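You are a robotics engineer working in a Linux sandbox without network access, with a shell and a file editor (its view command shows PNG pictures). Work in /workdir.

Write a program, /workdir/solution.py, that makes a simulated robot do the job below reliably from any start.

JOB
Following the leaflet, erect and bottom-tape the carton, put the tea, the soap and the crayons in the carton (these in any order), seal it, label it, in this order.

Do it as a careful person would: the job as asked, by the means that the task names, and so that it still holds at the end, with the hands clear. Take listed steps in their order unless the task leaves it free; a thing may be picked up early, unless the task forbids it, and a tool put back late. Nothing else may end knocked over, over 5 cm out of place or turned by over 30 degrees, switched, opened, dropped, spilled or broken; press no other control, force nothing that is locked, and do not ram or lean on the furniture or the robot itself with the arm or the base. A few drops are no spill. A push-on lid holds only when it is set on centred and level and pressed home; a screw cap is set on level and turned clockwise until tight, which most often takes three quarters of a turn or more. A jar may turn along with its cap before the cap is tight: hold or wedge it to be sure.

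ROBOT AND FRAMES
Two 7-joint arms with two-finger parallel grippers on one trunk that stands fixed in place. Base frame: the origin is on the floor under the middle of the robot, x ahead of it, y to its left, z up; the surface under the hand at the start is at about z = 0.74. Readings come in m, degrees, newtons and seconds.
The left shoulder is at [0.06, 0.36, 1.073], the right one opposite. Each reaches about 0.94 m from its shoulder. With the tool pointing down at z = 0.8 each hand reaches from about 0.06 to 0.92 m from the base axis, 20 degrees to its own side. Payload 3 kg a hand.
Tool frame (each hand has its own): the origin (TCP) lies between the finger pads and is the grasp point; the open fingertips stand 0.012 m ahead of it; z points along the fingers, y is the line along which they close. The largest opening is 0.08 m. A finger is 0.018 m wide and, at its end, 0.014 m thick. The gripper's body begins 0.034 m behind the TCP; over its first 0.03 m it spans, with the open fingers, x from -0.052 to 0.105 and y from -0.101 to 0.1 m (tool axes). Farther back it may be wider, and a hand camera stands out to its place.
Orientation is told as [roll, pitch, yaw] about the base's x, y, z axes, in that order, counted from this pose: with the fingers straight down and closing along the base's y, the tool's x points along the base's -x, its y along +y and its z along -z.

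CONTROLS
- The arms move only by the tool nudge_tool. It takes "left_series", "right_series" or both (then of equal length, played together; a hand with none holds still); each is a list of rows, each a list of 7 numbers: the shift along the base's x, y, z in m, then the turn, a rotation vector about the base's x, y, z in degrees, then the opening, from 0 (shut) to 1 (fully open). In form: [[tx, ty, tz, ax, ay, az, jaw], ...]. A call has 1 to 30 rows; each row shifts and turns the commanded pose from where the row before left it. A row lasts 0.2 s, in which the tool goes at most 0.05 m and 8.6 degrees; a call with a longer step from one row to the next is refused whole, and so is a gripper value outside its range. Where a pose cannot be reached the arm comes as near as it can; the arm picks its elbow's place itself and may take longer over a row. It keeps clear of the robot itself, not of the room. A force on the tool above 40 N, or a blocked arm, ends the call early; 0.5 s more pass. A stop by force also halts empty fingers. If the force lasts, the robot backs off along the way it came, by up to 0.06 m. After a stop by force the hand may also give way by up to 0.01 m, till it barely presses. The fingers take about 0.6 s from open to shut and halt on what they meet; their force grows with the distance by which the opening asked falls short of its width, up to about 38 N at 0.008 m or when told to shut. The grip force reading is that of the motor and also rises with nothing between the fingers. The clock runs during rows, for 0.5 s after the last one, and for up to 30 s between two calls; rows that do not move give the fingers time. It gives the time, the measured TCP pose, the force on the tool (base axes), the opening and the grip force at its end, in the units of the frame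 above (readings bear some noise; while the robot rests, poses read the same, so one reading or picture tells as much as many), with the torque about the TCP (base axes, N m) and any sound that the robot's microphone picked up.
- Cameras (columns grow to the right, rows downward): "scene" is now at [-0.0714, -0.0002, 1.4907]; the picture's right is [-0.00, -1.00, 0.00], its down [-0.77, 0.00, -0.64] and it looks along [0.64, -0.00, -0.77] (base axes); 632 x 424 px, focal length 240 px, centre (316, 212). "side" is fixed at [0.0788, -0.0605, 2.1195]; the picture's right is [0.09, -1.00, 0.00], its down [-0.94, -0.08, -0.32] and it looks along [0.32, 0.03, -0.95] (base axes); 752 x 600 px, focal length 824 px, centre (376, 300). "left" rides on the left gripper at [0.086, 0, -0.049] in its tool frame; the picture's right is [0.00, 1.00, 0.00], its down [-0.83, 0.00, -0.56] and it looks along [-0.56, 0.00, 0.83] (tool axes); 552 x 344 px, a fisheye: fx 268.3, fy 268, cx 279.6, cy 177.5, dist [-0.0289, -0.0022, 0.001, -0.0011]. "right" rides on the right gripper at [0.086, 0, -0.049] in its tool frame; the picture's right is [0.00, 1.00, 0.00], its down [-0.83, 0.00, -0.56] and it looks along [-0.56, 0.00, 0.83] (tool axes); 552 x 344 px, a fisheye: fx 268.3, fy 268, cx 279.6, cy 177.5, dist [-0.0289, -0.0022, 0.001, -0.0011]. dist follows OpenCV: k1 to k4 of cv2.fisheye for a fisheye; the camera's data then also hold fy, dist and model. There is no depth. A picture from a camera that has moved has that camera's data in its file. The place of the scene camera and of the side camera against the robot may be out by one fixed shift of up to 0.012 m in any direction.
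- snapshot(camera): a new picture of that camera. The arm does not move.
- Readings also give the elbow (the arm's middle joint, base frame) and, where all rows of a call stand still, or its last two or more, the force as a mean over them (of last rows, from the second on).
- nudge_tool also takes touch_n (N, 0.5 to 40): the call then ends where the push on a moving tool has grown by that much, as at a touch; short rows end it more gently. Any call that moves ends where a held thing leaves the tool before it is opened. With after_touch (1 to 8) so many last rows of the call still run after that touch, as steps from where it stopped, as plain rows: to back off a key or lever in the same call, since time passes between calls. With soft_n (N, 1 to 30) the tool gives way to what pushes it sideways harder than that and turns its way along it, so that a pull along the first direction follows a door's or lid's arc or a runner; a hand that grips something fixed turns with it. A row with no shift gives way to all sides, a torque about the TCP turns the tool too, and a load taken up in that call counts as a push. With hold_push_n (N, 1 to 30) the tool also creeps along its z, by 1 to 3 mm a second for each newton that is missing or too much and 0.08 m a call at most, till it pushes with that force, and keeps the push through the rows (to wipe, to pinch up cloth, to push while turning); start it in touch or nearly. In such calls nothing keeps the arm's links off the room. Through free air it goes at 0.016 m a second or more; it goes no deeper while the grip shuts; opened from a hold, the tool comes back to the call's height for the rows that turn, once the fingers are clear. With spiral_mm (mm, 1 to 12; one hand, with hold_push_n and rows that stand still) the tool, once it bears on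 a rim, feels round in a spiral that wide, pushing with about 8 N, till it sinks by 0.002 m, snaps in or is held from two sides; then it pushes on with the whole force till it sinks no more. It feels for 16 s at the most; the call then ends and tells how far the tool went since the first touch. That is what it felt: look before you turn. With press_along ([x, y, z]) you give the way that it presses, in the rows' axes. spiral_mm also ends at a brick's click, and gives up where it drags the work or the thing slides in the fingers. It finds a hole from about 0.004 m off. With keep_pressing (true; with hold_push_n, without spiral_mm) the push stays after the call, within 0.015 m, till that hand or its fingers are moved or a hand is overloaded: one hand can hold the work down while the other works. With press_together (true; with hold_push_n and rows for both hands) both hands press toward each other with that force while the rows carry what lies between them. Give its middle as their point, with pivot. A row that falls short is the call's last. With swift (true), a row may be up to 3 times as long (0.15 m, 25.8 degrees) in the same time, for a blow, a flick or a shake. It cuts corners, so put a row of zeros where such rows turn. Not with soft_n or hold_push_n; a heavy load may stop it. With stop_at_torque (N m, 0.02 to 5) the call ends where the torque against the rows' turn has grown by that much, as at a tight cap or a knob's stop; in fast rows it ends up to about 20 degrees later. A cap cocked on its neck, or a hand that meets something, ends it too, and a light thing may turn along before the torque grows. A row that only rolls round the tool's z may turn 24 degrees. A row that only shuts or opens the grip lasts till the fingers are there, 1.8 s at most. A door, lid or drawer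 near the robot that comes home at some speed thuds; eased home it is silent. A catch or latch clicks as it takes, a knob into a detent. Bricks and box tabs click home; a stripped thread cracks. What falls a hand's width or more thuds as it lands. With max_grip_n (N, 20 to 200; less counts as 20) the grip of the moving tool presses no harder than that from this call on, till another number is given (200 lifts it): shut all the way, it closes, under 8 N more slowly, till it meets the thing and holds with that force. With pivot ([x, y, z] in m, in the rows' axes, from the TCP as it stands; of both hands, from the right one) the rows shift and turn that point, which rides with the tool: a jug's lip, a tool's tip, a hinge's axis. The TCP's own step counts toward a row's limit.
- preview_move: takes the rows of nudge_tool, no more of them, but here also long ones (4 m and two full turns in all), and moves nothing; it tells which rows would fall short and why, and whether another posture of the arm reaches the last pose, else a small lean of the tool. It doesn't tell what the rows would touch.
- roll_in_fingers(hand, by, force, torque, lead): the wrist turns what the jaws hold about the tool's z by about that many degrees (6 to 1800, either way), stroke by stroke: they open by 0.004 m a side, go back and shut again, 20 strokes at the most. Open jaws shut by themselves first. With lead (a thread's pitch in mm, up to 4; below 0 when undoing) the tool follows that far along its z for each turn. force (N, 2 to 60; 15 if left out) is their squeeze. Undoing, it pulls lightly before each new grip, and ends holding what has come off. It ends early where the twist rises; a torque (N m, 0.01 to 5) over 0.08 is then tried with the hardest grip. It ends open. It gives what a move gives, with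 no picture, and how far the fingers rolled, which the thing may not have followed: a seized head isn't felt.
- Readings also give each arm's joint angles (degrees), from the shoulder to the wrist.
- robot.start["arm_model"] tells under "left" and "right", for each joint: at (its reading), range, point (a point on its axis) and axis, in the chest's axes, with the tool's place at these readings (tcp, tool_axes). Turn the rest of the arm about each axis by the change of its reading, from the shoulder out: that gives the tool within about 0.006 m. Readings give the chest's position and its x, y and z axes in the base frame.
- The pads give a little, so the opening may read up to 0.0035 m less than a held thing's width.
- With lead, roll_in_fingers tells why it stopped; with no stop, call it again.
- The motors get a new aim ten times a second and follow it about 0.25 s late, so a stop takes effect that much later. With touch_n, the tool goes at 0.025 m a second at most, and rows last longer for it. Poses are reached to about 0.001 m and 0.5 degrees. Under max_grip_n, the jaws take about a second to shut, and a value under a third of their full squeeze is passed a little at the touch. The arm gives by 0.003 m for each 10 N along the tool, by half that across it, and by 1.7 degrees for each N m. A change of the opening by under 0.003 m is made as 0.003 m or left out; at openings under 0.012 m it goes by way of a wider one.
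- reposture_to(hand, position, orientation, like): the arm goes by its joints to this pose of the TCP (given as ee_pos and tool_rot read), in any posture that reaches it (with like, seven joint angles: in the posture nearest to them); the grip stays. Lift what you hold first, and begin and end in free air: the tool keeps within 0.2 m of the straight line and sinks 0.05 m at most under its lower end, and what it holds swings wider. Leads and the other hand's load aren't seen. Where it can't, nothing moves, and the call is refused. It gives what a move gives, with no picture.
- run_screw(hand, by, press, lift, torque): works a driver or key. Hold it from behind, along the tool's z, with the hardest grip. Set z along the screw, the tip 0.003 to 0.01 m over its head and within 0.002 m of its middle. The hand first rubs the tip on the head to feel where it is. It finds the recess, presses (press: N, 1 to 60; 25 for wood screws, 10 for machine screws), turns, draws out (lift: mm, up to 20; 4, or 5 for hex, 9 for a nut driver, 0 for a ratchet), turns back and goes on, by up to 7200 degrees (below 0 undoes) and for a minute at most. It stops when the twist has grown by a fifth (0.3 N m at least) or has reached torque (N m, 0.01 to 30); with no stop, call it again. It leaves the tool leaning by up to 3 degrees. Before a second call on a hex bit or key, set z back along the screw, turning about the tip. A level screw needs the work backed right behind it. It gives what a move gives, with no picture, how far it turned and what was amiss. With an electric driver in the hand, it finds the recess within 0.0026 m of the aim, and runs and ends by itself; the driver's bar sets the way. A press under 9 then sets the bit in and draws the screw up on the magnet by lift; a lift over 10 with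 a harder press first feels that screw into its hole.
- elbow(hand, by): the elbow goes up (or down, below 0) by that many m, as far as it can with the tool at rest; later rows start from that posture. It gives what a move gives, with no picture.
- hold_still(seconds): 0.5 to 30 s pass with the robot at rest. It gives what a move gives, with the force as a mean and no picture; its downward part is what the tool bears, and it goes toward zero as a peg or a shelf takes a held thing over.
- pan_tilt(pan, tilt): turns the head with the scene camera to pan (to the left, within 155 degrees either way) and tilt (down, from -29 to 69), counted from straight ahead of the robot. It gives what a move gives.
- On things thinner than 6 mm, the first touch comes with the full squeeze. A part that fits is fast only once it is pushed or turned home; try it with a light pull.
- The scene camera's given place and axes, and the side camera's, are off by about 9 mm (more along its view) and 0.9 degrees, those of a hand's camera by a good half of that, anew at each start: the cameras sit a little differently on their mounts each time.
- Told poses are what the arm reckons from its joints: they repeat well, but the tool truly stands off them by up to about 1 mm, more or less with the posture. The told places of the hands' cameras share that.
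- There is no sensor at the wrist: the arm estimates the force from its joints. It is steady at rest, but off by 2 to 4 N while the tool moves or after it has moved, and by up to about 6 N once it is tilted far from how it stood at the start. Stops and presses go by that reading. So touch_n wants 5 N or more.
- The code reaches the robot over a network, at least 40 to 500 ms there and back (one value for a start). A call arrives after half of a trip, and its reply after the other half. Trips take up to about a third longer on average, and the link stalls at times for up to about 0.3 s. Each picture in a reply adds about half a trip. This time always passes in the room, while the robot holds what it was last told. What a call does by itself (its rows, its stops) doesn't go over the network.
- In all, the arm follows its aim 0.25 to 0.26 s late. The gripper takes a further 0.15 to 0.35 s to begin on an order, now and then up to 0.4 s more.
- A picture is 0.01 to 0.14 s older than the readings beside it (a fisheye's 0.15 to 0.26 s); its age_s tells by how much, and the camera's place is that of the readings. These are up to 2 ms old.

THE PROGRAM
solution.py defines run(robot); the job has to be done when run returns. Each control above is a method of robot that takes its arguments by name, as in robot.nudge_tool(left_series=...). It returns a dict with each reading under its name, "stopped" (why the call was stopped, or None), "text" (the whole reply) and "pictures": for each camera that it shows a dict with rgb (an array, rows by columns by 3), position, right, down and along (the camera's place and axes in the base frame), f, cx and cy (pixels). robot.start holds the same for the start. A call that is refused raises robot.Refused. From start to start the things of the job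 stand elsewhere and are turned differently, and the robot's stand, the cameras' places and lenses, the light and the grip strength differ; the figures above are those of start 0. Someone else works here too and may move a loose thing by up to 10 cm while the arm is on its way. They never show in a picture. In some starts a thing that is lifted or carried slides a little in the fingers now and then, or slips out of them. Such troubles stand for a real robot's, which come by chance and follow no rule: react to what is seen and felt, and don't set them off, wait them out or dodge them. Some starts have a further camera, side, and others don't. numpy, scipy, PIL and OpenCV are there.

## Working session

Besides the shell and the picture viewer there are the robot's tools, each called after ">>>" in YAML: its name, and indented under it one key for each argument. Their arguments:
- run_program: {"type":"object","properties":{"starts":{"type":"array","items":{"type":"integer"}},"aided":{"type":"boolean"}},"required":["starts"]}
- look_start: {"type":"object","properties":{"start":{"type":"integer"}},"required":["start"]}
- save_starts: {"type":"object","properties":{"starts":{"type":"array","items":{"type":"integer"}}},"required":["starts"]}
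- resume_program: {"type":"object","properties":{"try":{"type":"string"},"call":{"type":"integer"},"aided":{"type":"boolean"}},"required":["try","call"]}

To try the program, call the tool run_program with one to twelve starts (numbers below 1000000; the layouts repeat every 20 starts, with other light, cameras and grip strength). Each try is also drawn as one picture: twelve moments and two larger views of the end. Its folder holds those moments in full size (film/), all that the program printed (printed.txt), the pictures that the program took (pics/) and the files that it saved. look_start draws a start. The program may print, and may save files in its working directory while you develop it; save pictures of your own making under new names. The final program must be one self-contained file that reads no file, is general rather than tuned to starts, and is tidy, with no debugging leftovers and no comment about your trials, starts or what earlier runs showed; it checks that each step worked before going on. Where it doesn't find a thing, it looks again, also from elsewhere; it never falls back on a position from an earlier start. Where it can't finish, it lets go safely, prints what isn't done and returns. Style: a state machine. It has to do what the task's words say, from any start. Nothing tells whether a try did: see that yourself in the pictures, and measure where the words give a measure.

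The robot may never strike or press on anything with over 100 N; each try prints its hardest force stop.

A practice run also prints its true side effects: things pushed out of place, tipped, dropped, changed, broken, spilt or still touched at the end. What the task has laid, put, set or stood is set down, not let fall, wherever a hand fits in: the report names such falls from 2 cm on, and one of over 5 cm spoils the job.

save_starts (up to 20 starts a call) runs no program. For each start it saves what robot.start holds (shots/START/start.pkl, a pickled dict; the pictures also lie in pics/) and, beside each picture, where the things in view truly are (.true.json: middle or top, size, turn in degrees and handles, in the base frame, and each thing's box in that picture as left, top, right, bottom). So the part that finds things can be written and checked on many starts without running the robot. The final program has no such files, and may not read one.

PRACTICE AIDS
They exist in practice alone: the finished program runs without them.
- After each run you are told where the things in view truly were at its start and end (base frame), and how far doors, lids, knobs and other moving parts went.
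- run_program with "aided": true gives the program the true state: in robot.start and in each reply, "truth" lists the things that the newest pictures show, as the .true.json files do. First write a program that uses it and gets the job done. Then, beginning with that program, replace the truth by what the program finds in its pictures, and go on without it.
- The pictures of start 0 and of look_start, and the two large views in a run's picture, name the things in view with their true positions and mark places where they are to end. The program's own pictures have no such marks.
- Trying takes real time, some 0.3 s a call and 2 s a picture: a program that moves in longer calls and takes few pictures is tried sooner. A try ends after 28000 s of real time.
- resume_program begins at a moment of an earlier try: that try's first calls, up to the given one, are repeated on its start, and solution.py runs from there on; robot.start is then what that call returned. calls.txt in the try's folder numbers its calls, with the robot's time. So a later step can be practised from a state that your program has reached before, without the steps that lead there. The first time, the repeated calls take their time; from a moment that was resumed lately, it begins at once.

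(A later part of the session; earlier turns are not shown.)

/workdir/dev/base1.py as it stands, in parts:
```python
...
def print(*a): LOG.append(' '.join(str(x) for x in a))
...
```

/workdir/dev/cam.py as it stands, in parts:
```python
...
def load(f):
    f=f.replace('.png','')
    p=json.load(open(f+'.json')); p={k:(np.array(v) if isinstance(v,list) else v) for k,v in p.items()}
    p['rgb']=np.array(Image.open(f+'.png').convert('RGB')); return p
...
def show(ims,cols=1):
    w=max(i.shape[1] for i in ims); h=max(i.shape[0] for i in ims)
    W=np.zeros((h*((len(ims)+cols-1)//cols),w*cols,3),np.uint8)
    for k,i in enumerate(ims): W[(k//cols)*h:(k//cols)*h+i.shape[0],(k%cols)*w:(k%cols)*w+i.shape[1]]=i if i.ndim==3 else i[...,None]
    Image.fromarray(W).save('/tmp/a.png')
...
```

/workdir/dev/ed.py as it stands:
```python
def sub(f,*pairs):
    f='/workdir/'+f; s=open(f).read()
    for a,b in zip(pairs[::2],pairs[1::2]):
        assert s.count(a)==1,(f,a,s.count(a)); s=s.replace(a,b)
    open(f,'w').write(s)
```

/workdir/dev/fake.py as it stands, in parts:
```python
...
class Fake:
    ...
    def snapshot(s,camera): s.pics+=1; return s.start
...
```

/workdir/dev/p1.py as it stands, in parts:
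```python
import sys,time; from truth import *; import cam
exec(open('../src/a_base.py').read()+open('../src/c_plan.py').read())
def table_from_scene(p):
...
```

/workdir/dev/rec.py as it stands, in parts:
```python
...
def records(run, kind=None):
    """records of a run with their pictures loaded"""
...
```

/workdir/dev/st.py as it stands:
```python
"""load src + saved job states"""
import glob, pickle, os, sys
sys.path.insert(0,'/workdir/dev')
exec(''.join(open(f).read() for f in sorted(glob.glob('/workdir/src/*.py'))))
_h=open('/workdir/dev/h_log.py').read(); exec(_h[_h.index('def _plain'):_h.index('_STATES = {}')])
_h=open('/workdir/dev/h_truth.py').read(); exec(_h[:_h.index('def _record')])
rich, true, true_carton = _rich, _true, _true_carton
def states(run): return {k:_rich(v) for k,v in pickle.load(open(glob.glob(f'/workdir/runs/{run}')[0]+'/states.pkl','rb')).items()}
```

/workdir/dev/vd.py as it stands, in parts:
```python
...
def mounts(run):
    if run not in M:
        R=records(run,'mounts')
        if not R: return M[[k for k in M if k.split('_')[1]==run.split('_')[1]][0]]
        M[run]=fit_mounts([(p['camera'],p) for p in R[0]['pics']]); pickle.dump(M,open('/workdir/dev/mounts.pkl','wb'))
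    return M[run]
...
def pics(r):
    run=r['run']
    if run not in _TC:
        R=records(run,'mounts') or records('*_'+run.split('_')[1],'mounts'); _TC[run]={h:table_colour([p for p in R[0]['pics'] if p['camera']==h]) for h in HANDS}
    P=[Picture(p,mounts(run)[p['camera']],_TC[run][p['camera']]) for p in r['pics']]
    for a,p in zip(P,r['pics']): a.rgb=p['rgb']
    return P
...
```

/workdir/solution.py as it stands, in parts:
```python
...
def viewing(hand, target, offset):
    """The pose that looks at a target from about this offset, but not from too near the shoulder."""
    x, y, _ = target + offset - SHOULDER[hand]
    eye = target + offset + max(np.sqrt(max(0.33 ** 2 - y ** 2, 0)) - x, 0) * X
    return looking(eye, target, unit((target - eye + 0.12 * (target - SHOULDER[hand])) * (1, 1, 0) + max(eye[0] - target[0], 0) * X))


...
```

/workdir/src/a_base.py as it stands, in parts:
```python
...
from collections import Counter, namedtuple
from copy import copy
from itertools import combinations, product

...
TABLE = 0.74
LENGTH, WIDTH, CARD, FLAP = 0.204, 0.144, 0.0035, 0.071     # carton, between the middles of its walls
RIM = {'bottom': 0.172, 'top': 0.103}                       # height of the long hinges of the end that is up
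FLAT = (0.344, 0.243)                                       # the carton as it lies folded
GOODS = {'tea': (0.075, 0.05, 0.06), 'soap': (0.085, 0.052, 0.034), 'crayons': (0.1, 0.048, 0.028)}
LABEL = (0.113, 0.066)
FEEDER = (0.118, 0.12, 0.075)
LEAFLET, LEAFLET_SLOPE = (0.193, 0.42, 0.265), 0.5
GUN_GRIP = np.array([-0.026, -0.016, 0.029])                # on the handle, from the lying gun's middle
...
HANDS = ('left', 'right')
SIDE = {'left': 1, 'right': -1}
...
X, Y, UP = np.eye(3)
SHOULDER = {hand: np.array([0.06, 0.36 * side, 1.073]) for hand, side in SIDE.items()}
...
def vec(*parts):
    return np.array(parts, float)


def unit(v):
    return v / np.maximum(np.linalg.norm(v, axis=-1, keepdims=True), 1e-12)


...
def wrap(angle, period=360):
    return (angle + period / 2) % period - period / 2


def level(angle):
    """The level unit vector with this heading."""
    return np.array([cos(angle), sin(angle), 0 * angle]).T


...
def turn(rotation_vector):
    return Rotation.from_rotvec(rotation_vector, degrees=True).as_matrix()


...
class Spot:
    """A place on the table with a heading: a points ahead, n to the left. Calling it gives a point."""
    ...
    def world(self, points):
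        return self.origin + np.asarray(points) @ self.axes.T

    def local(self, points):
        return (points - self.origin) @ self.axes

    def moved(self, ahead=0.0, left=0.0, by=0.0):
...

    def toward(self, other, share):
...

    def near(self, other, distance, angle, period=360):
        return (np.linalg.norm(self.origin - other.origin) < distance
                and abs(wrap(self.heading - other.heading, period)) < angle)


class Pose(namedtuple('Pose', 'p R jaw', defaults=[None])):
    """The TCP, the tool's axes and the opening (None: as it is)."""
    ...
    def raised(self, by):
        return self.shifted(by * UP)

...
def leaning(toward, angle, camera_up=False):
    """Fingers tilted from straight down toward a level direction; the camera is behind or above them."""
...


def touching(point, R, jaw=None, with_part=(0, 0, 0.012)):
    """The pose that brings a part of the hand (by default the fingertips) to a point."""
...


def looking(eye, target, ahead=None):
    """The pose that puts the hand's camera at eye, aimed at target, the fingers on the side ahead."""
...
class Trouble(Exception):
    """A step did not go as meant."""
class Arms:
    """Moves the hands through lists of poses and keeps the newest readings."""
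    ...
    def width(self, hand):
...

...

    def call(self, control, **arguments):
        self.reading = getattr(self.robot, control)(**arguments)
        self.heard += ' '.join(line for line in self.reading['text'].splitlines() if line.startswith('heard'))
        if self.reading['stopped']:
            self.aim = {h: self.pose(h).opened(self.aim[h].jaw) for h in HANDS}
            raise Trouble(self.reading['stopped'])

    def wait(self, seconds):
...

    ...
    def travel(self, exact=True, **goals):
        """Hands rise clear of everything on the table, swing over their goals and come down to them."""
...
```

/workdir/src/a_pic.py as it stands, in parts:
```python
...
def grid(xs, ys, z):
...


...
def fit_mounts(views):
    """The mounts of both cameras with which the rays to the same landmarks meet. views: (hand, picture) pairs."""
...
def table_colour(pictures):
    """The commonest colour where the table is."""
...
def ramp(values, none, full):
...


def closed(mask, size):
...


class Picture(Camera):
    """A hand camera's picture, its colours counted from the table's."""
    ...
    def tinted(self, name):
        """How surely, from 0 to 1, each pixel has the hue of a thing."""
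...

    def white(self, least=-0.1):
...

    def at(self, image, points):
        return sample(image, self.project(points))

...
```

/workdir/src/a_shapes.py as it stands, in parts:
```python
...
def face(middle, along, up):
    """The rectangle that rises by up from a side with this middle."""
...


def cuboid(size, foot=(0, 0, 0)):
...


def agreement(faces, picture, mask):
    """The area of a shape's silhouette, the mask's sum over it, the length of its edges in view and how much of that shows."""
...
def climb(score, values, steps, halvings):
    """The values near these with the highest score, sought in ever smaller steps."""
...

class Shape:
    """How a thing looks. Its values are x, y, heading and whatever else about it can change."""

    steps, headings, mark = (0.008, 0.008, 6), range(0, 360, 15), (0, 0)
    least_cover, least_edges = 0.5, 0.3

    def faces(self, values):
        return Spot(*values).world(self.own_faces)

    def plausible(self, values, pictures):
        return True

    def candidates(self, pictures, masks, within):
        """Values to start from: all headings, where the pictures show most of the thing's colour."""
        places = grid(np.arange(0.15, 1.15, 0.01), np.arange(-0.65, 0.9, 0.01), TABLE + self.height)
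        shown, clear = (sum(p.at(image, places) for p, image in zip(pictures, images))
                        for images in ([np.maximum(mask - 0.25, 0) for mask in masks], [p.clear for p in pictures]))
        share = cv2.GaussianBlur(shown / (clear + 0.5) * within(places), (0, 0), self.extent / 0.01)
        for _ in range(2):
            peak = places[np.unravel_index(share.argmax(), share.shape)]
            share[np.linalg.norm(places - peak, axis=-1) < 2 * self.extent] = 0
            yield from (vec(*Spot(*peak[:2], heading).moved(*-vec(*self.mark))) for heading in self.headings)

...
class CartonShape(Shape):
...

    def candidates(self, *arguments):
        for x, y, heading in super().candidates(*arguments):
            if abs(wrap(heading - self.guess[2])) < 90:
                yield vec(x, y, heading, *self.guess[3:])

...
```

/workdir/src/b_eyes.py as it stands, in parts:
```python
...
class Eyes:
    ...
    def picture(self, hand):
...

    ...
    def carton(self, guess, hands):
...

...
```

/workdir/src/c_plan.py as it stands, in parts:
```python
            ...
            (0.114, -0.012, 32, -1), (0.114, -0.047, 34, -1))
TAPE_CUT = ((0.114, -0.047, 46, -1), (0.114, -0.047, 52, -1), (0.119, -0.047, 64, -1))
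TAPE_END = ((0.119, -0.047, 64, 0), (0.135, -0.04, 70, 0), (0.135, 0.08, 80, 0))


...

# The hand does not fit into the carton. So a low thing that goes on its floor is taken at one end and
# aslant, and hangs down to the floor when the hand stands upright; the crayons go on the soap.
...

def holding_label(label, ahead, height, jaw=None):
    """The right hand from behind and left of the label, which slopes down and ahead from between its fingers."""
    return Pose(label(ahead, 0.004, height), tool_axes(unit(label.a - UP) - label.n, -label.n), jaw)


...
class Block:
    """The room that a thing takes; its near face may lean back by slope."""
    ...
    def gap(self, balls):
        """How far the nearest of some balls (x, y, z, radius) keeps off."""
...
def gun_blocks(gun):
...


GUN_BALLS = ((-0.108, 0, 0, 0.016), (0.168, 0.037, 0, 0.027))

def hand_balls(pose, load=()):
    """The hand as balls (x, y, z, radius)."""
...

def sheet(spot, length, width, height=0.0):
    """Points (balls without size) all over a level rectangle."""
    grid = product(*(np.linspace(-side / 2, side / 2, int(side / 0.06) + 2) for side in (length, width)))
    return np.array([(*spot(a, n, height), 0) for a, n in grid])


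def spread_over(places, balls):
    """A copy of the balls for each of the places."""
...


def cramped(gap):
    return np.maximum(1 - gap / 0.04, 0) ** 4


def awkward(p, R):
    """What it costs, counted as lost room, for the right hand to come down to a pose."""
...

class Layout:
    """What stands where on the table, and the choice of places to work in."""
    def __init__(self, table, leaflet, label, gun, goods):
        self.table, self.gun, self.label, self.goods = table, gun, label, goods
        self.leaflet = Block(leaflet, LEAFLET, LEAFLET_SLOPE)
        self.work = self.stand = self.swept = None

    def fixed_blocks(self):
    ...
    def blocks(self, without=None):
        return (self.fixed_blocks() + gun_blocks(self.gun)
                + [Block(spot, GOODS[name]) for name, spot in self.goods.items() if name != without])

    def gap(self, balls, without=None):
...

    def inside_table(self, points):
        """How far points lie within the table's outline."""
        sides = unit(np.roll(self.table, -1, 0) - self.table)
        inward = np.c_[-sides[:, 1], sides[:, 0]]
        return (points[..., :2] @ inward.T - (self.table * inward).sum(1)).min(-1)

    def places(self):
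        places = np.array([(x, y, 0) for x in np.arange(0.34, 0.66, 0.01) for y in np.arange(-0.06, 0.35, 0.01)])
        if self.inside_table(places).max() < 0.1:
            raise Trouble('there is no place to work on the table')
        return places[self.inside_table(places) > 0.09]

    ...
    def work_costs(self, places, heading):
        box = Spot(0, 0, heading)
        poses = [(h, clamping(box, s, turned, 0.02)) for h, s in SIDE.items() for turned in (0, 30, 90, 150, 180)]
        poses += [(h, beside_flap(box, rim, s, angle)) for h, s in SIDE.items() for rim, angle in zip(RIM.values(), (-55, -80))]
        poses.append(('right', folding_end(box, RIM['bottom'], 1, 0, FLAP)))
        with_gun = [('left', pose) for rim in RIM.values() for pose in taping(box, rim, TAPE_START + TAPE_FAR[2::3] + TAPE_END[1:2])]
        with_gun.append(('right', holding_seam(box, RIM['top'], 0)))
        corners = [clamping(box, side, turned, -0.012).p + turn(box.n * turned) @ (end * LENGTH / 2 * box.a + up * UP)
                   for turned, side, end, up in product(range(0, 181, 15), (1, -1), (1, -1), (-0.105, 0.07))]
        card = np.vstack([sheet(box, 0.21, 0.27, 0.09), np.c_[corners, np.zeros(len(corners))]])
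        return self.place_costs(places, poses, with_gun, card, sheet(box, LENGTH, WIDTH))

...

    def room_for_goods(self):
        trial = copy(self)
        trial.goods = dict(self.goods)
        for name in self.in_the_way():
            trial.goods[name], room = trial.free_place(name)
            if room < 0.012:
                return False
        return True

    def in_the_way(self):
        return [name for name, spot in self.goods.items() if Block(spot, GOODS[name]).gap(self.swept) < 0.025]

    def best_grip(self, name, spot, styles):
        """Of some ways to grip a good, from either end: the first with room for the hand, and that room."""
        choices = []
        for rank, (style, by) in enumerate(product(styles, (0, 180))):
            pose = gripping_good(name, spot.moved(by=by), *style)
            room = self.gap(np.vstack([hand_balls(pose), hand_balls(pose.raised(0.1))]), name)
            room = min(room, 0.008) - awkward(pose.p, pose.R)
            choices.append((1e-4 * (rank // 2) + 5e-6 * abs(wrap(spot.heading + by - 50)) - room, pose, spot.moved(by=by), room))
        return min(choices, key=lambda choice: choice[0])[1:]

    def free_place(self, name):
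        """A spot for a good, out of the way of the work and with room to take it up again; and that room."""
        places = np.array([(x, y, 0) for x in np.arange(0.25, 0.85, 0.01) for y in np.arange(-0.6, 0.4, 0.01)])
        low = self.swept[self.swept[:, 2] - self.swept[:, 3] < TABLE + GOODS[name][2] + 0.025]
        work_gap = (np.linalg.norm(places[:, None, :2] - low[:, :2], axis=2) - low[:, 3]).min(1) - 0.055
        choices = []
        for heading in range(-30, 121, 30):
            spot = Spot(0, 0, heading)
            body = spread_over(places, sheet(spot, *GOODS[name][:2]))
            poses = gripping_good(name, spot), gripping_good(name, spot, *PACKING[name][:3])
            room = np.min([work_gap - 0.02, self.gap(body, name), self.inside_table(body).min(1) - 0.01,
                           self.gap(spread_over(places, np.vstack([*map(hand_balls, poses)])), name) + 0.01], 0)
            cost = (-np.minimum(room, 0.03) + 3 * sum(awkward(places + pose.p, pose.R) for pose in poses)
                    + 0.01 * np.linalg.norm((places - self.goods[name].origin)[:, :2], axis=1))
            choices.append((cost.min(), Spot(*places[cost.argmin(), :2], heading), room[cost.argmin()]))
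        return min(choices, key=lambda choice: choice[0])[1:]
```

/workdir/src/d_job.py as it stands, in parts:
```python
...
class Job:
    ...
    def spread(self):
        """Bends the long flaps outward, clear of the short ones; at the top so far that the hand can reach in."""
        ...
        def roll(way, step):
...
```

```bash
cd /workdir && cp -r src /tmp/src_bak && python3 - <<'E'
s=open('src/a_shapes.py').read()
s=s[:s.index('class Shape:')]+'''Fit = namedtuple('Fit', 'score spot rest shape')


class Shape:
    """How a thing looks, and the spot where it is expected. Its values: x, y, heading and the rest of what can change about it."""

    rest, steps, headings = (), (0.008, 0.008, 6), range(0, 360, 15)
    patch, patch_size = (0, 0, 0), 0.1                  # where on the thing most of its colour is
    least_cover, least_edges = 0.5, 0.3

    def __init__(self, guess=None):
        self.guess = guess

    def faces(self, values):
        return Spot(*values).world(self.own_faces)

    def plausible(self, values, pictures):
        return True

    def candidates(self, pictures, masks, table):
        """Spots with all headings, where the pictures show most of the thing's colour on the table."""
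        places = grid(np.arange(0.15, 1.15, 0.01), np.arange(-0.65, 0.9, 0.01), TABLE + self.patch[2])
        shown = sum(p.at(np.maximum(mask - 0.25, 0), places) for p, mask in zip(pictures, masks))
        clear = sum(p.at(p.clear, places) for p in pictures)
        share = cv2.GaussianBlur(shown / (clear + 0.5) * (table.margin(places) > 0), (0, 0), self.patch_size / 0.01)
        for _ in range(2):
            peak = places[np.unravel_index(share.argmax(), share.shape)]
            share[np.linalg.norm(places - peak, axis=-1) < 2 * self.patch_size] = 0
            yield from (Spot(*peak[:2], heading).moved(-self.patch[0], -self.patch[1]) for heading in self.headings)

    def fit(self, pictures, table=None):
        """The fit that explains the pictures best, near the guess or else anywhere on a table; None if it is poor."""
        masks = [np.float32(self.mask(p)) * p.clear for p in pictures]

        def totals(values):
            faces = self.faces(values)
            return np.sum([agreement(faces, *view) for view in zip(pictures, masks)], 0)

        def rough(values):
            return totals(values) @ (0, 1, 0, 0.5)

        def fine(values):
            return totals(values) @ (0, 1, -3, 12)

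        starts = [vec(*spot, *self.rest) for spot in (self.candidates(pictures, masks, table) if table else [self.guess])]
        fits = [self.polish(fine, climb(rough, start, 2 * vec(*self.steps), 3)) for start in sorted(starts, key=rough)[-6:]]
        best = max(fits, key=lambda values: (self.plausible(values, pictures), fine(values)))
        hops = [np.r_[best[:2] + size * level(best[2] + by)[:2], best[2:]] for size in (0.007, 0.014) for by in range(0, 360, 90)]
        best = self.polish(fine, max([best] + [climb(fine, hop, vec(*self.steps) / 4, 2) for hop in hops], key=fine))
        area, covered, length, shown = totals(best)
        self.dbg = round(float(covered / (area + 1)), 2), round(float(shown / (length + 1)), 2), round(fine(best))
        if area > 200 and covered > self.least_cover * area and shown > self.least_edges * length and self.plausible(best, pictures):
            return Fit(fine(best), Spot(*best[:2], wrap(best[2])), best[3:], self)
        return None

    def polish(self, score, values):
        return climb(score, values, vec(*self.steps) / 2, 5)


def best_fit(shapes, pictures, table=None):
    return max(filter(None, (shape.fit(pictures, table) for shape in shapes)), key=lambda fit: fit.score, default=None)


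class GoodShape(Shape):
    headings, patch_size, least_cover, least_edges = range(0, 180, 15), 0.035, 0.0, 0.4

    def __init__(self, name, size, guess=None):
        super().__init__(guess)
        self.name, self.size, self.own_faces, self.patch = name, size, cuboid(size), 0.7 * size[2] * UP

    def mask(self, picture):
        return np.maximum(2 * picture.tinted(self.name), 1.2 * closed(picture.white(-0.5), 7)) - 1


class FlatShape(Shape):
    steps = (0.008, 0.008, 3)
    own_faces = np.array([face(vec(a, -0.0008, z), FLAT[1] * Y, vec(length, 0, rise))
                          for a, z, length, rise in ((-0.1725, 0.007, 0.14, 0.005), (-0.0325, 0.0127, 0.202, 0))])

    def mask(self, picture):
        return 2 * closed(picture.tinted('card'), 7) - 1

    def plausible(self, values, pictures):
        """The dark slots between the flaps are behind the middle."""
        slots = [Spot(*values).world(grid(a + np.arange(-0.012, 0.013, 0.002), np.r_[-0.11:-0.06:8j, 0.06:0.11:8j], 0.011))
                 for a in (-0.031, 0.031)]
        behind, ahead = (sum(np.ptp(p.at(p.colour[..., 2] * p.clear, slot).mean(1)) for p in pictures) for slot in slots)
        return behind > ahead


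class GunShape(Shape):
    """The red parts of the lying gun: its handle and the middle of its hub."""

    headings, patch, patch_size = range(0, 360, 5), (0.046, 0.008, 0.056), 0.03
    handle = cuboid((0.133, 0.021, 0.023), (-0.086, -0.0175, 0.0175))
    own_faces = np.vstack([handle, [face(patch - 0.024 * X, 0.048 * Y, 0.048 * X)]])

    def mask(self, picture):
        return 2 * picture.tinted('red') - 1


class HeldGunShape(GunShape):
    """Its values: how far the handle has slid along the left tool's x and z, and turned about its y."""

    steps = (0.004, 0.004, 2)

    def __init__(self, hand):
        super().__init__(Spot(0, 0, 0))
        self.hand = hand

    def faces(self, values):
        in_hand = (self.handle - GUN_GRIP + 0.0015 * Y) * (1, -1, -1) @ turn(Y * values[2]) + (values[0], 0, values[1])
        return self.hand.p + in_hand @ self.hand.R.T


class FeederShape(Shape):
    """The feeder with the label that stands out of it, about the label's middle."""

    patch, patch_size, least_cover = (0.035, 0, 0.06), 0.06, 0.1
    own_faces = np.vstack([cuboid(FEEDER - vec(0.011, 0, 0.001), 0.0315 * X),
                           [face(vec(-LABEL[0] / 2, 0, FEEDER[2]), LABEL[1] * Y, LABEL[0] * X)]])

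    def mask(self, picture):
        body = picture.tinted('feeder') * ramp(picture.colour[..., 2], -0.1, -0.3)
        return np.maximum(2 * body, 1.2 * closed(picture.white(), 9)) - 1


class LeafletShape(Shape):
    steps, headings, patch, least_cover = (0.02, 0.02, 6), range(-45, 46, 15), (-0.04, 0, 0.11), 0.3
    own_faces = np.array([face(-LEAFLET[0] / 2 * X, LEAFLET[1] * Y, LEAFLET[2] * vec(LEAFLET_SLOPE, 0, 1))])

    def mask(self, picture):
        paper = picture.white()
        printed = cv2.dilate(np.float32(closed(paper, 15) - paper > 0.7), np.ones((31, 31)))
        return closed(paper, 25) * (1 + printed) - 1


# flaps: how far the near, far, left and right flap of the end that is up are folded in.
Carton = namedtuple('Carton', 'box skew flaps end')
SEALED = (90, 90, 90, 90)


class CartonShape(Shape):
    """The standing carton. The rest of its values are the skew and the four flaps."""

    steps, patch, patch_size, least_cover = (0.008, 0.008, 4, 4, 0, 0, 0, 0), (0, 0, 0.1), 0.08, 0.35

    def __init__(self, guess):
        super().__init__(guess.box)
        self.end, self.rest = guess.end, (guess.skew, *guess.flaps)

'''+s[s.index("    def faces(self, values):\n        x, y, heading, skew"):s.index("    def candidates(self, *arguments):\n        for x, y, heading in super().candidates(*arguments):\n            if abs")]+'''    def plausible(self, values, pictures):
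        """It looks the same from behind, but is never turned that far."""
        return abs(wrap(values[2] - 15)) < 90

    def polish(self, fine, values):
        if self.rest[1:] == SEALED:
            return super().polish(fine, values)

        def score(trial):
            return fine(trial) - 12 * np.minimum(abs(trial[4:] - self.rest[1:]), 20).sum()

'''+s[s.index("        for _ in range(2):\n            values = climb(score, values, vec(*self.steps) / 2, 2)"):].rstrip()+'''


class Table:
    """The outline of the table: the rectangle round all that the pictures show bare."""

    def __init__(self, pictures):
        places = grid(np.arange(0.1, 1.3, 0.004), np.arange(-0.7, 1.0, 0.004), TABLE)
        bare, clear = sum(p.at(p.bare(), places) for p in pictures), sum(p.at(p.clear, places) for p in pictures)
        bare = cv2.morphologyEx(np.uint8(bare > 0.4 * clear + 0.5), cv2.MORPH_OPEN, np.ones((3, 3)))
        _, parts, stats, _ = cv2.connectedComponentsWithStats(closed(bare, 25))
        corners = cv2.boxPoints(cv2.minAreaRect(np.float32(places[parts == 1 + stats[1:, cv2.CC_STAT_AREA].argmax(), :2])))
        self.corners = corners if cv2.contourArea(corners, True) > 0 else corners[::-1]

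    def margin(self, points):
        """How far points lie within the outline."""
        sides = unit(np.roll(self.corners, -1, 0) - self.corners)
        inward = np.c_[-sides[:, 1], sides[:, 0]]
        return (points[..., :2] @ inward.T - (self.corners * inward).sum(1)).min(-1)
'''
open('src/a_shapes.py','w').write(s)
import sys; sys.path.insert(0,'dev')
from ed import sub
sub('src/a_pic.py',"    def at(self, image, points):","""    def bare(self):
        return ramp(np.hypot(self.colour[..., 0], self.colour[..., 1]), 0.06, 0.04) * self.clear

    def at(self, image, points):""")
E
cat > dev/v8.py <<'E'
from vd import *
cv2.setNumThreads(1)
ims=[]
for run in sys.argv[2:]:
  for d in sorted(glob.glob('/workdir/runs/'+run)):
    run=d.split('/')[-1]; r=records(run,'mounts')[0]; P=pics(r); T=r['T']; t=time.time(); tab=Table(P); out=[]
    p=cam.load(d+'/pics/000_scene') if os.path.exists(d+'/pics/000_scene.png') else None
    res=0.004; G=grid(np.arange(1.25,0.1,-res),np.arange(1.0,-0.7,-res),TABLE); W=[q.at(q.clear,G)[...,None] for q in P]
    im=np.uint8(sum(q.at(q.rgb,G)*w for q,w in zip(P,W))/(sum(W)+1e-6)).copy(); px=lambda q:(int((1-q[1])/res),int((1.25-q[0])/res))
    poly=lambda Q,c:cv2.polylines(im,[np.array([px(q) for q in Q])],True,c,1); poly(tab.corners,(0,255,0))
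    for k,S in [('flat',FlatShape()),('gun',GunShape()),('label',FeederShape()),('leaflet',LeafletShape())]+[(n,GoodShape(n,GOODS[n])) for n in GOODS]:
        f=S.fit(P,tab)
        try: tr=Spot(*T[k]['centre'][:2],T[k]['yaw']+90) if k in GOODS or k=='leaflet' else true(k,T)
        except KeyError: tr=None
        if f: [poly(F,(255,0,255)) for F in S.faces(vec(*f.spot))]
        out.append(f"{k[:3]} "+('NONE' if not f else '?' if not tr else '%.0f,%.0f,%.0f'%(*tr.local(f.spot())[:2]*1000,wrap(f.spot.heading-tr.heading,180 if k in GOODS else 360)))+' %.0f/%.0f'%(S.dbg[0]*100,S.dbg[1]*100))
    print(run[9:],' | '.join(out),round(time.time()-t),flush=True); ims.append(im[::1,::1])
pickle.dump(ims,open('/tmp/ims'+sys.argv[1],'wb'))
E
cd dev; export OMP_NUM_THREADS=1; (python3 v8.py a '064_start2*' 047_start3 > /tmp/g.txt 2>&1 & python3 v8.py b '064_start3*' 047_start10 062_start6 062_start0 > /tmp/h.txt 2>&1; wait); cat /tmp/g.txt /tmp/h.txt; python3 -c "
import cam,pickle; cam.show(pickle.load(open('/tmp/imsa','rb'))+pickle.load(open('/tmp/imsb','rb')),4)"
```

```text
20 fla -0,1,-0 94/62 | gun 0,1,0 76/56 | lab -2,-1,-0 35/53 | lea 6,-2,0 76/51 | tea 0,2,-1 26/46 | soa -0,0,0 57/52 | cra -1,-2,-0 47/55 23
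21 fla -1,1,0 94/63 | gun -2,1,-0 76/56 | lab -0,0,0 41/53 | lea 4,2,0 78/51 | tea 0,-1,1 36/53 | soa -1,-0,1 32/49 | cra -2,-0,-0 51/56 24
22 fla -1,-0,-0 94/62 | gun 1,3,1 83/51 | lab -0,1,0 50/56 | lea 5,-0,-0 74/48 | tea 1,0,0 34/49 | soa 0,1,-0 59/54 | cra 1,-1,0 58/58 25
24 fla -0,1,-0 93/60 | gun -1,5,1 80/53 | lab -0,0,-0 43/53 | lea ? 76/54 | tea 0,1,0 43/51 | soa -0,-0,1 52/48 | cra -0,-1,-0 48/56 25
26 fla -1,1,-0 91/60 | gun -1,-1,-0 73/55 | lab -1,0,-1 48/56 | lea 3,0,0 76/53 | tea -0,-0,-1 27/48 | soa 0,0,-0 54/51 | cra 1,0,-0 52/54 26
28 fla -1,3,-0 93/61 | gun -0,3,0 76/55 | lab -1,1,0 43/56 | lea 5,1,0 74/47 | tea 0,-0,0 38/53 | soa -0,1,0 52/47 | cra 0,-0,-1 38/52 26
29 fla -1,2,0 93/63 | gun 2,1,-0 72/53 | lab -0,1,0 39/52 | lea ? 75/51 | tea 1,0,1 31/47 | soa 0,1,0 40/54 | cra 1,-0,-0 55/55 27
3 fla -0,1,0 91/59 | gun -2,-0,0 74/60 | lab -1,1,-1 45/51 | lea 5,0,0 77/54 | tea -0,0,0 38/53 | soa 1,1,1 27/51 | cra -1,-1,-0 57/55 25
31 fla -1,1,0 94/61 | gun -1,1,-1 81/51 | lab -0,0,0 47/50 | lea 6,-1,-1 75/42 | tea -1,1,1 48/45 | soa -1,-1,1 40/51 | cra 2,-0,1 53/45 23
33 fla -3,2,-0 91/59 | gun -0,-0,0 74/57 | lab -1,-0,0 41/50 | lea 5,-0,0 78/51 | tea -0,-0,0 35/47 | soa 1,1,-0 52/49 | cra -0,0,1 43/49 24
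35 fla -0,0,0 94/59 | gun -1,0,-1 75/58 | lab -1,0,-0 42/52 | lea 4,-1,0 74/49 | tea 0,0,1 43/51 | soa 0,0,0 48/54 | cra 1,0,-0 55/53 25
37 fla 1,1,-0 91/56 | gun -1,-0,-1 75/53 | lab -0,-1,0 48/53 | lea 4,-1,1 73/44 | tea -1,1,1 43/49 | soa 1,1,-0 41/55 | cra -1,-1,-0 56/53 26
39 fla -2,2,-0 93/59 | gun 2,5,1 77/50 | lab -0,1,0 48/52 | lea 7,-1,0 72/46 | tea -0,-1,-0 44/49 | soa -0,2,1 48/45 | cra 1,-1,0 50/54 24
10 fla -0,1,-0 94/64 | gun 0,1,0 79/57 | lab -0,-0,-1 40/52 | lea ? 83/50 | tea -0,-2,1 43/45 | soa -0,-0,0 57/53 | cra -1,0,-0 50/55 26
6 fla -2,-1,-0 92/60 | gun -2,2,-0 74/54 | lab -2,0,-1 46/56 | lea 4,1,0 77/52 | tea 1,-2,-1 23/46 | soa 1,2,0 46/48 | cra -0,2,-0 48/52 26
0 fla -1,0,0 93/63 | gun -1,0,-0 74/57 | lab -2,-1,-0 43/54 | lea 5,-1,0 73/52 | tea -1,2,-0 29/47 | soa -1,1,0 56/53 | cra -0,-2,-0 53/55 26
```

View /tmp/a.png

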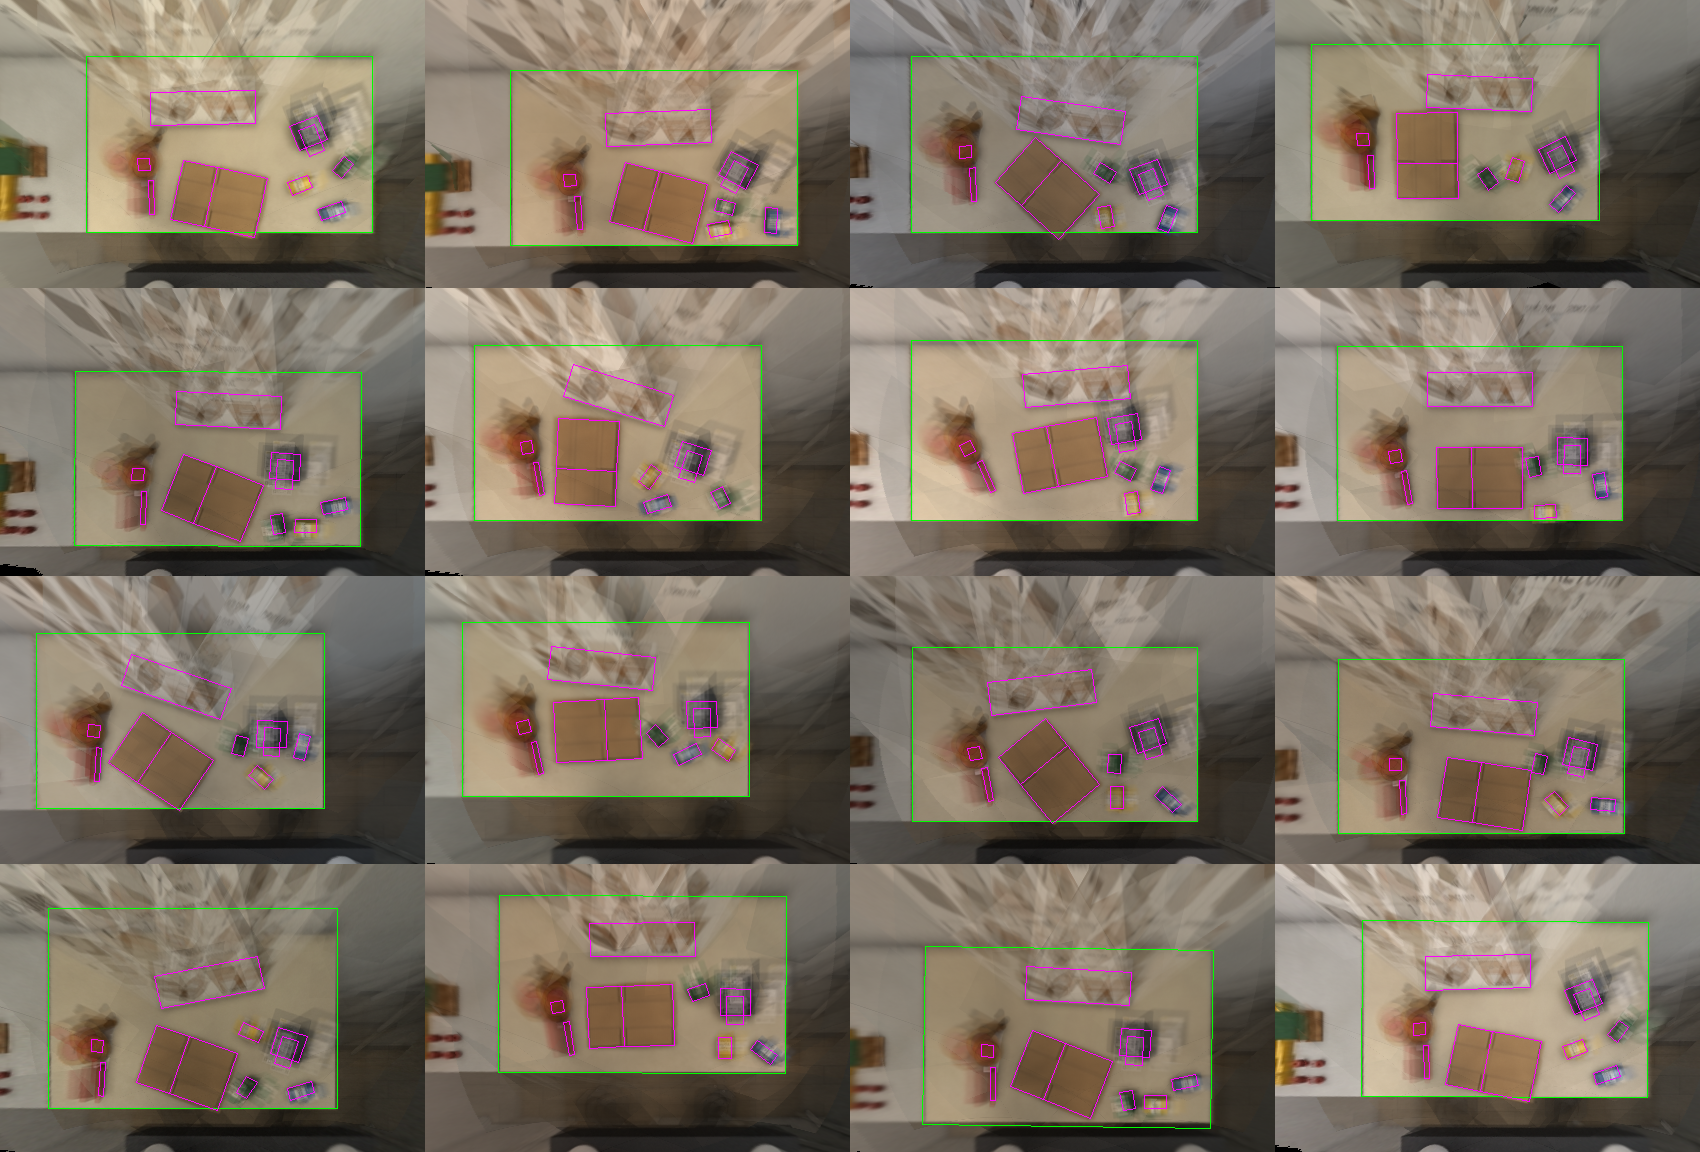

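```bash
cd /workdir && cat > src/b_eyes.py <<'E'
# ---------------------------------------------------------------------------- seeing

def viewing(hand, target, offset):
    """The pose that looks at a target from about this offset, but not from too near the shoulder."""
    x, y, _ = target + offset - SHOULDER[hand]
    eye = target + offset + max(np.sqrt(max(0.33 ** 2 - y ** 2, 0)) - x, 0) * X
    return looking(eye, target, unit((target - eye + 0.12 * (target - SHOULDER[hand])) * (1, 1, 0) + max(eye[0] - target[0], 0) * X))


def overview(x, apart, z, aim, roll):
    return {h: looking(vec(x, 0.09 + side * apart, z), vec(aim, 0.09 + side * 0.19, TABLE), level(-side * roll))
            for h, side in SIDE.items()}


class Eyes:
    """Finds and checks things with the hand cameras."""

    OVERVIEWS = (overview(0.42, 0.39, 1.12, 0.62, 45), overview(0.3, 0.26, 1.08, 0.7, 0),
                 overview(0.45, 0.34, 1.15, 0.62, -50), overview(0.58, 0.29, 1.22, 0.6, 0))

    def __init__(self, robot, arms):
        self.robot, self.arms = robot, arms
        self.mounts = self.colours = self.table = self.pictures = None

    def snapshots(self, poses):
        away = {h: pose for h, pose in poses.items() if np.linalg.norm(self.arms.aim[h].p - pose.p) > 0.02}
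        if away:
            self.arms.travel(exact=False, **away)
        self.arms.wait(0.5)                             # a picture is older than the pose told with it
        return [(h, self.robot.snapshot(camera=h)['pictures'][h]) for h in poses]

    def develop(self, snapshots):
        self.pictures = [Picture(told, self.mounts[h], self.colours[h]) for h, told in snapshots]
        return self.pictures

    def look(self, **poses):
        return self.develop(self.snapshots(poses))

    def glance(self, hand):
        return self.look(**{hand: self.arms.aim[hand]})

    # ---- finding

    def survey(self):
        """Calibrates the cameras and finds everything: the layout, and the flat carton's spot."""
        snapshots = [snapshot for poses in self.OVERVIEWS for snapshot in self.snapshots(poses)]
        self.mounts = fit_mounts(snapshots)
        self.colours = {h: table_colour([told for hand, told in snapshots if hand == h]) for h in HANDS}
        pictures = self.develop(snapshots)
        self.table = Table(pictures)

        def place(shape):
            return (shape.fit(pictures, self.table) or self.search([shape])).spot

        goods = {name: Block(place(GoodShape(name, size)), size) for name, size in GOODS.items()}
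        return Layout(self.table, place(LeafletShape()), place(FeederShape()), place(GunShape()), goods), place(FlatShape())

    def search(self, shapes):
        """Looks the whole table over from other places."""
        for poses in (Arms.PARK, *self.OVERVIEWS):
            pictures = self.look(**{h: poses[h] for h in HANDS if not self.arms.holds(h)})
            if fit := best_fit(shapes, pictures, self.table):
                return fit
        raise Trouble(f'the {shapes[0].name} is not to be seen')

    def find(self, shapes, view):
        """Measures a thing that has one of these shapes. view gives the poses that see a spot well."""
        for _ in range(3):
            fit = best_fit(shapes, self.look(**view(shapes[0].guess)), self.table)
            if fit and fit.spot.near(shapes[0].guess, 0.04, 180):
                return fit
            fit = fit or self.search(shapes)
            for shape in shapes:
                shape.guess = fit.spot
        raise Trouble(f'the {shapes[0].name} cannot be measured')

    def flat(self, guess):
        def view(flat):
            return {h: viewing(h, flat() + 0.03 * X, vec(-0.17, side * 0.2, 0.33)) for h, side in SIDE.items()}

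        return self.find([FlatShape(guess)], view).spot

    def carton(self, *guesses):
        """The carton, which is about like one of some guesses: a Carton if it stands, a Spot if it lies flat."""
        def view(box):
            middle = box(up=RIM[guesses[0].end] - 0.04)
            return {h: viewing(h, middle + vec(0.02, -side * 0.03, 0), vec(-0.17, side * 0.25, 0.29))
                    for h, side in SIDE.items() if not self.arms.holds(h)}

        fit = self.find([CartonShape(guess) if isinstance(guess, Carton) else FlatShape(guess) for guess in guesses], view)
        return Carton(fit.spot, fit.rest[0], tuple(fit.rest[1:]), fit.shape.end) if len(fit.rest) else fit.spot

    def good(self, name, guess):
        def view(spot):
            return {'right': viewing('right', spot(), 0.3 * UP - 0.13 * unit((spot() - SHOULDER['right']) * (1, 1, 0)))}

        sizes = [size for size in permutations(GOODS[name]) if size[0] > size[1]]           # it may lie on any side
        fit = self.find([GoodShape(name, size, guess.spot) for size in sizes], view)
        return Block(fit.spot, fit.shape.size)

    def gun(self, guess):
        def view(gun):
            return {'left': viewing('left', gun(0.01), 0.29 * UP - 0.11 * gun.a)}

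        return self.find([GunShape(guess)], view).spot

    def label(self, guess):
        def view(label):
            return {'right': looking(label(-0.09, -0.03, 0.29), label(-0.01, 0, FEEDER[2]), label.a)}

        return self.find([FeederShape(guess)], view).spot

    def gun_slip(self):
        """How the gun has moved between the left pads."""
        hand = self.arms.pose('left')
        handle = hand.p - 0.04 * hand.R[:, 0]
        for offset in (-0.17, -0.24, 0.01), (-0.08, -0.3, 0.04):
            if fit := HeldGunShape(hand).fit(self.look(right=looking(handle + offset, handle, UP))):
                return vec(*fit.spot)
        raise Trouble("the gun's handle is not to be seen in the hand")

    # ---- checking

    def share(self, colour, points):
        """How much of some points has a colour, in the latest picture that shows most of it."""
        return max(p.at(p.tinted(colour), points).mean() for p in self.pictures)

    def good_in_place(self, name, good):
        fit = GoodShape(name, good.size, good.spot).fit(self.glance('right'))
        return fit and fit.spot.near(good.spot, 0.008, 6)

    def gun_in_place(self, gun):
        self.glance('left')
        return self.share('red', gun.world(grid(np.linspace(-0.13, -0.06, 15), (-0.02, -0.014), 0.04))) > 0.8

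    def flat_in_place(self, flat):
        self.glance('right')
        around = grid(np.linspace(-0.2, 0.2, 21), np.linspace(-0.15, 0.15, 16), 0.011)
        return self.share('card', flat.world(around[(abs(around[..., :2]) > vec(*FLAT) / 2 + 0.02).any(-1)])) < 0.15

    def holds(self, box, name):
        """Whether the latest pictures show a good through the open top of the carton."""
        return self.share(name, box.world(grid(np.linspace(-0.09, 0.09, 37), np.linspace(-0.06, 0.06, 25), RIM['top']))) > 0.02

    def taped(self, box, rim):
        """Whether tape lies along the seam and down the near wall in the latest pictures, and down the far wall too."""
        across = (-0.008, 0.008)
        seam = box.world(grid(np.linspace(-0.095, 0.095, 20), across, rim + CARD))
        near, far = (box.world(list(product([end * 0.104], across, rim - np.linspace(0.005, 0.03, 6)))) for end in (-1, 1))
        shares = self.share('tape', seam), self.share('tape', near)
        self.look(right=looking(box(0.22, -0.17, 0.4), box(0.16, 0, 0.1), box.n))
        return min(*shares, self.share('tape', far)) > 0.5

    def labelled(self, label, height):
        return self.share('paper', label.world(grid(np.linspace(-0.04, 0.04, 17), np.linspace(-0.02, 0.02, 9), height))) > 0.4
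E
python3 - <<'E'
import sys; sys.path.insert(0,'dev')
from ed import sub
sub('src/a_base.py',"from copy import copy\nfrom itertools import combinations, product","from contextlib import suppress\nfrom copy import copy\nfrom itertools import combinations, permutations, product",
"    def call(self, control","""    def holds(self, hand):
        return self.aim[hand].jaw == 0 and self.width(hand) > 0.012

    def call(self, control""",
"and abs(wrap(self.heading - other.heading, period)) < angle)","and abs(wrap(self.heading - other.heading)) <= angle)",
"def near(self, other, distance, angle, period=360):","def near(self, other, distance, angle):")
sub('src/a_shapes.py',
"""        starts = [vec(*spot, *self.rest) for spot in (self.candidates(pictures, masks, table) if table else [self.guess])]
        fits = [self.polish(fine, climb(rough, start, 2 * vec(*self.steps), 3)) for start in sorted(starts, key=rough)[-6:]]
""","""        starts = [vec(*self.guess, *self.rest)] if self.guess else []
        if table:
            starts += sorted((vec(*spot, *self.rest) for spot in self.candidates(pictures, masks, table)), key=rough)[-self.tries:]
        fits = [self.polish(fine, climb(rough, start, 2 * vec(*self.steps), 3)) for start in starts]
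""",
"near the guess or else anywhere on a table","near the guess or anywhere on a table",
"rest, steps, headings = (), (0.008, 0.008, 6), range(0, 360, 15)","rest, steps, headings, tries = (), (0.008, 0.008, 6), range(0, 360, 15), 6",
"0.035, 0.0, 0.4","0.035, 0.0, 0.35",
"    steps = (0.008, 0.008, 3)\n","    name, steps = 'flat carton', (0.008, 0.008, 3)\n",
"    headings, patch, patch_size = range(0, 360, 5)","    name, headings, patch, patch_size = 'tape gun', range(0, 360, 5)",
"    patch, patch_size, least_cover = (0.035","    name, patch, patch_size, least_cover = 'label', (0.035",
"    steps, headings, patch, least_cover = (0.02, 0.02, 6)","    name, steps, headings, patch, least_cover = 'leaflet', (0.02, 0.02, 6)",
"    steps, patch, patch_size, least_cover = (0.008, 0.008, 4, 4, 0, 0, 0, 0), (0, 0, 0.1), 0.08, 0.35\n",
"    name, steps, headings, tries = 'carton', (0.008, 0.008, 4, 4, 0, 0, 0, 0), range(-60, 91, 30), 2\n    patch, patch_size, least_cover = (0, 0, 0.1), 0.08, 0.35\n",
"cv2.MORPH_OPEN, np.ones((3, 3)))","cv2.MORPH_OPEN, np.ones((6, 6)))")
s=open('src/c_plan.py').read()
s=s.replace('self.inside_table(','self.table.margin(')
a=s.index("    def inside_table"); b=s.index("    def places(self)"); s=s[:a]+s[b:]
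s=s[:s.index("    def room_for_goods")]+'''    def room_for_goods(self):
        trial = copy(self)
        trial.goods = dict(self.goods)
        for name in self.in_the_way():
            spot, room = trial.free_place(name)
            trial.goods[name] = Block(spot, self.goods[name].size)
            if room < 0.012:
                return False
        return True

    def in_the_way(self):
        return [name for name, good in self.goods.items() if good.gap(self.swept) < 0.02]

    def best_grip(self, name, styles, spot=None):
        """Of some ways to grip a good, from either end, the first with room for the hand: its pose, the good's spot and that room."""
        choices = []
        for rank, (style, by) in enumerate(product(styles, (0, 180))):
            turned = (spot or self.goods[name].spot).moved(by=by)
            pose = gripping_good(turned, self.goods[name].size, style)
            room = self.gap(np.vstack([hand_balls(pose), hand_balls(pose.raised(0.1))]), name)
            room = min(room, 0.008) - awkward(pose.p, pose.R)
            choices.append((1e-4 * (rank // 2) + 5e-6 * abs(wrap(turned.heading - 50)) - room, pose, turned, room))
        return cheapest(choices)

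    def free_place(self, name):
        """A spot for a good, out of the way of the work and with room to take it up again; and that room."""
        good = self.goods[name]
        places = np.array([(x, y, 0) for x in np.arange(0.25, 0.85, 0.01) for y in np.arange(-0.6, 0.4, 0.01)])
        low = self.swept[self.swept[:, 2] - self.swept[:, 3] < TABLE + good.size[2] + 0.025]
        work_gap = (np.linalg.norm(places[:, None, :2] - low[:, :2], axis=2) - low[:, 3]).min(1) - 0.055
        choices = []
        for heading in range(-30, 121, 30):
            spot = Spot(0, 0, heading)
            body = spread_over(places, sheet(spot, *good.size[:2]))
            poses = [gripping_good(spot, good.size, style) for style in (MOVING[0], packing_style(name, good.size))]
            hands = spread_over(places, np.vstack([*map(hand_balls, poses)]))
            room = np.min([work_gap - 0.02, self.gap(body, name), self.table.margin(body).min(1) - 0.01, self.gap(hands, name) + 0.01,
                           *[block.gap(hands) + 0.01 for block in carton_blocks(self.work)]], 0)
            cost = (-np.minimum(room, 0.03) + 3 * sum(awkward(places + pose.p, pose.R) for pose in poses)
                    + 0.01 * np.linalg.norm((places - good.spot.origin)[:, :2], axis=1))
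            choices.append((cost.min(), Spot(*places[cost.argmin(), :2], heading), room[cost.argmin()]))
        return cheapest(choices)

    def best_drag(self, name):
        """Shut fingertips on top of a good, and the shift that slides it to where it can be gripped."""
        good, shifts = self.goods[name], []
        for distance, heading in product((0.02, 0.04, 0.06), range(0, 360, 30)):
            shift = distance * level(heading)
            spot = Spot(*(good.spot.origin + shift)[:2], good.spot.heading)
            body = np.vstack([sheet(good.spot.toward(spot, share), *good.size[:2], spacing=0.015) for share in (0.5, 1)])
            room = min(self.best_grip(name, MOVING, spot)[2], self.gap(body, name) + 0.005, self.table.margin(spot.origin) - 0.025)
            shifts.append((0.01 * distance - room, shift))
        poses = [touching(good.spot(up=good.size[2]), leaning(level(yaw), 0), 0.0) for yaw in range(-60, 151, 15)]
        return max(poses, key=lambda pose: self.gap(hand_balls(pose), name) - awkward(pose.p, pose.R)), *cheapest(shifts)
'''
open('src/c_plan.py','w').write(s)
sub('src/c_plan.py',
s[s.index("# The hand does not fit into"):s.index("def holding_label")],
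'''def pushing_parcel(box, side, gap):
    """Open fingertips gap off a long wall of the sealed carton."""
    return touching(box(0, side * ((WIDTH + CARD) / 2 + gap), 0.075), leaning(-side * box.n, 50), 1.0, (-0.008, 0, 0.012))


# The hand does not fit into the carton. So a low thing that goes on its floor is taken at one end and
# aslant, and hangs down to the floor when the hand stands upright; the crayons go on the soap.
Style = namedtuple('Style', 'off_centre tilt over_top')
MOVING = Style(0, 0, -0.004), Style(0.015, 25, -0.004)
PACKING = {'tea': Style(0.014, 0, 0.003), 'soap': Style(0.037, 23, 0.005), 'crayons': Style(0.006, 0, 0.002)}
BERTHS = {'tea': (-0.04, 180), 'soap': (0.018, 0), 'crayons': (0.035, 0)}       # the hand's place along the carton, and its yaw


def packing_style(name, size):
    return PACKING[name] if size == GOODS[name] else Style(0.006 if name == 'tea' else 0, 0, 0.002)


def gripping_good(spot, size, style):
    return Pose(spot(-style.off_centre, 0, size[2] + style.over_top), leaning(spot.a, style.tilt), (size[1] + 0.016) / 0.08)


''',
"""TAPE_CUT = ((0.114, -0.047, 46, -1), (0.114, -0.047, 52, -1), (0.119, -0.047, 64, -1))
TAPE_END = ((0.119, -0.047, 64, 0), (0.135, -0.04, 70, 0), (0.135, 0.08, 80, 0))
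""","""TAPE_CUT = tuple((np.interp(dip, (52, 70), (0.114, 0.121)), -0.047, dip, -1) for dip in range(46, 71, 4))
TAPE_END = ((0.135, -0.04, 60, 0), (0.135, 0.08, 80, 0))
""",
"TAPE_FAR[2::3] + TAPE_END[1:2]","TAPE_FAR[2::3] + TAPE_CUT[-1:] + TAPE_END[:1]",
"GUN_BALLS = ",'''def carton_blocks(box):
    """The upright carton, its long flaps spread."""
    return [Block(box, (0.21, 0.15, 0.175)), Block(box, (0.2, 0.28, 0.135))]


GUN_BALLS = ''',
"""def sheet(spot, length, width, height=0.0):
    \"\"\"Points (balls without size) all over a level rectangle.\"\"\"
    grid = product(*(np.linspace(-side / 2, side / 2, int(side / 0.06) + 2) for side in (length, width)))
    return np.array([(*spot(a, n, height), 0) for a, n in grid])
""","""def sheet(spot, length, width, height=0.0, spacing=0.06):
    \"\"\"Points (balls without size) all over a level rectangle.\"\"\"
    points = product(*(np.linspace(-side / 2, side / 2, int(side / spacing) + 2) for side in (length, width)))
    return np.array([(*spot(a, n, height), 0) for a, n in points])
""",
"def cramped(gap):",'''def cheapest(choices):
    """Of tuples that begin with a cost, the rest of the cheapest."""
    return min(choices, key=lambda choice: choice[0])[1:]


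def cramped(gap):''',
"self.work = self.stand = self.swept = None","self.work = self.stand = self.swept = self.open_carton = None",
"""        return (self.fixed_blocks() + gun_blocks(self.gun)
                + [Block(spot, GOODS[name]) for name, spot in self.goods.items() if name != without])
""","""        return (self.fixed_blocks() + gun_blocks(self.gun) + (carton_blocks(self.open_carton) if self.open_carton else [])
                + [good for name, good in self.goods.items() if name != without])
""")
E
```

```text
(no output)
```

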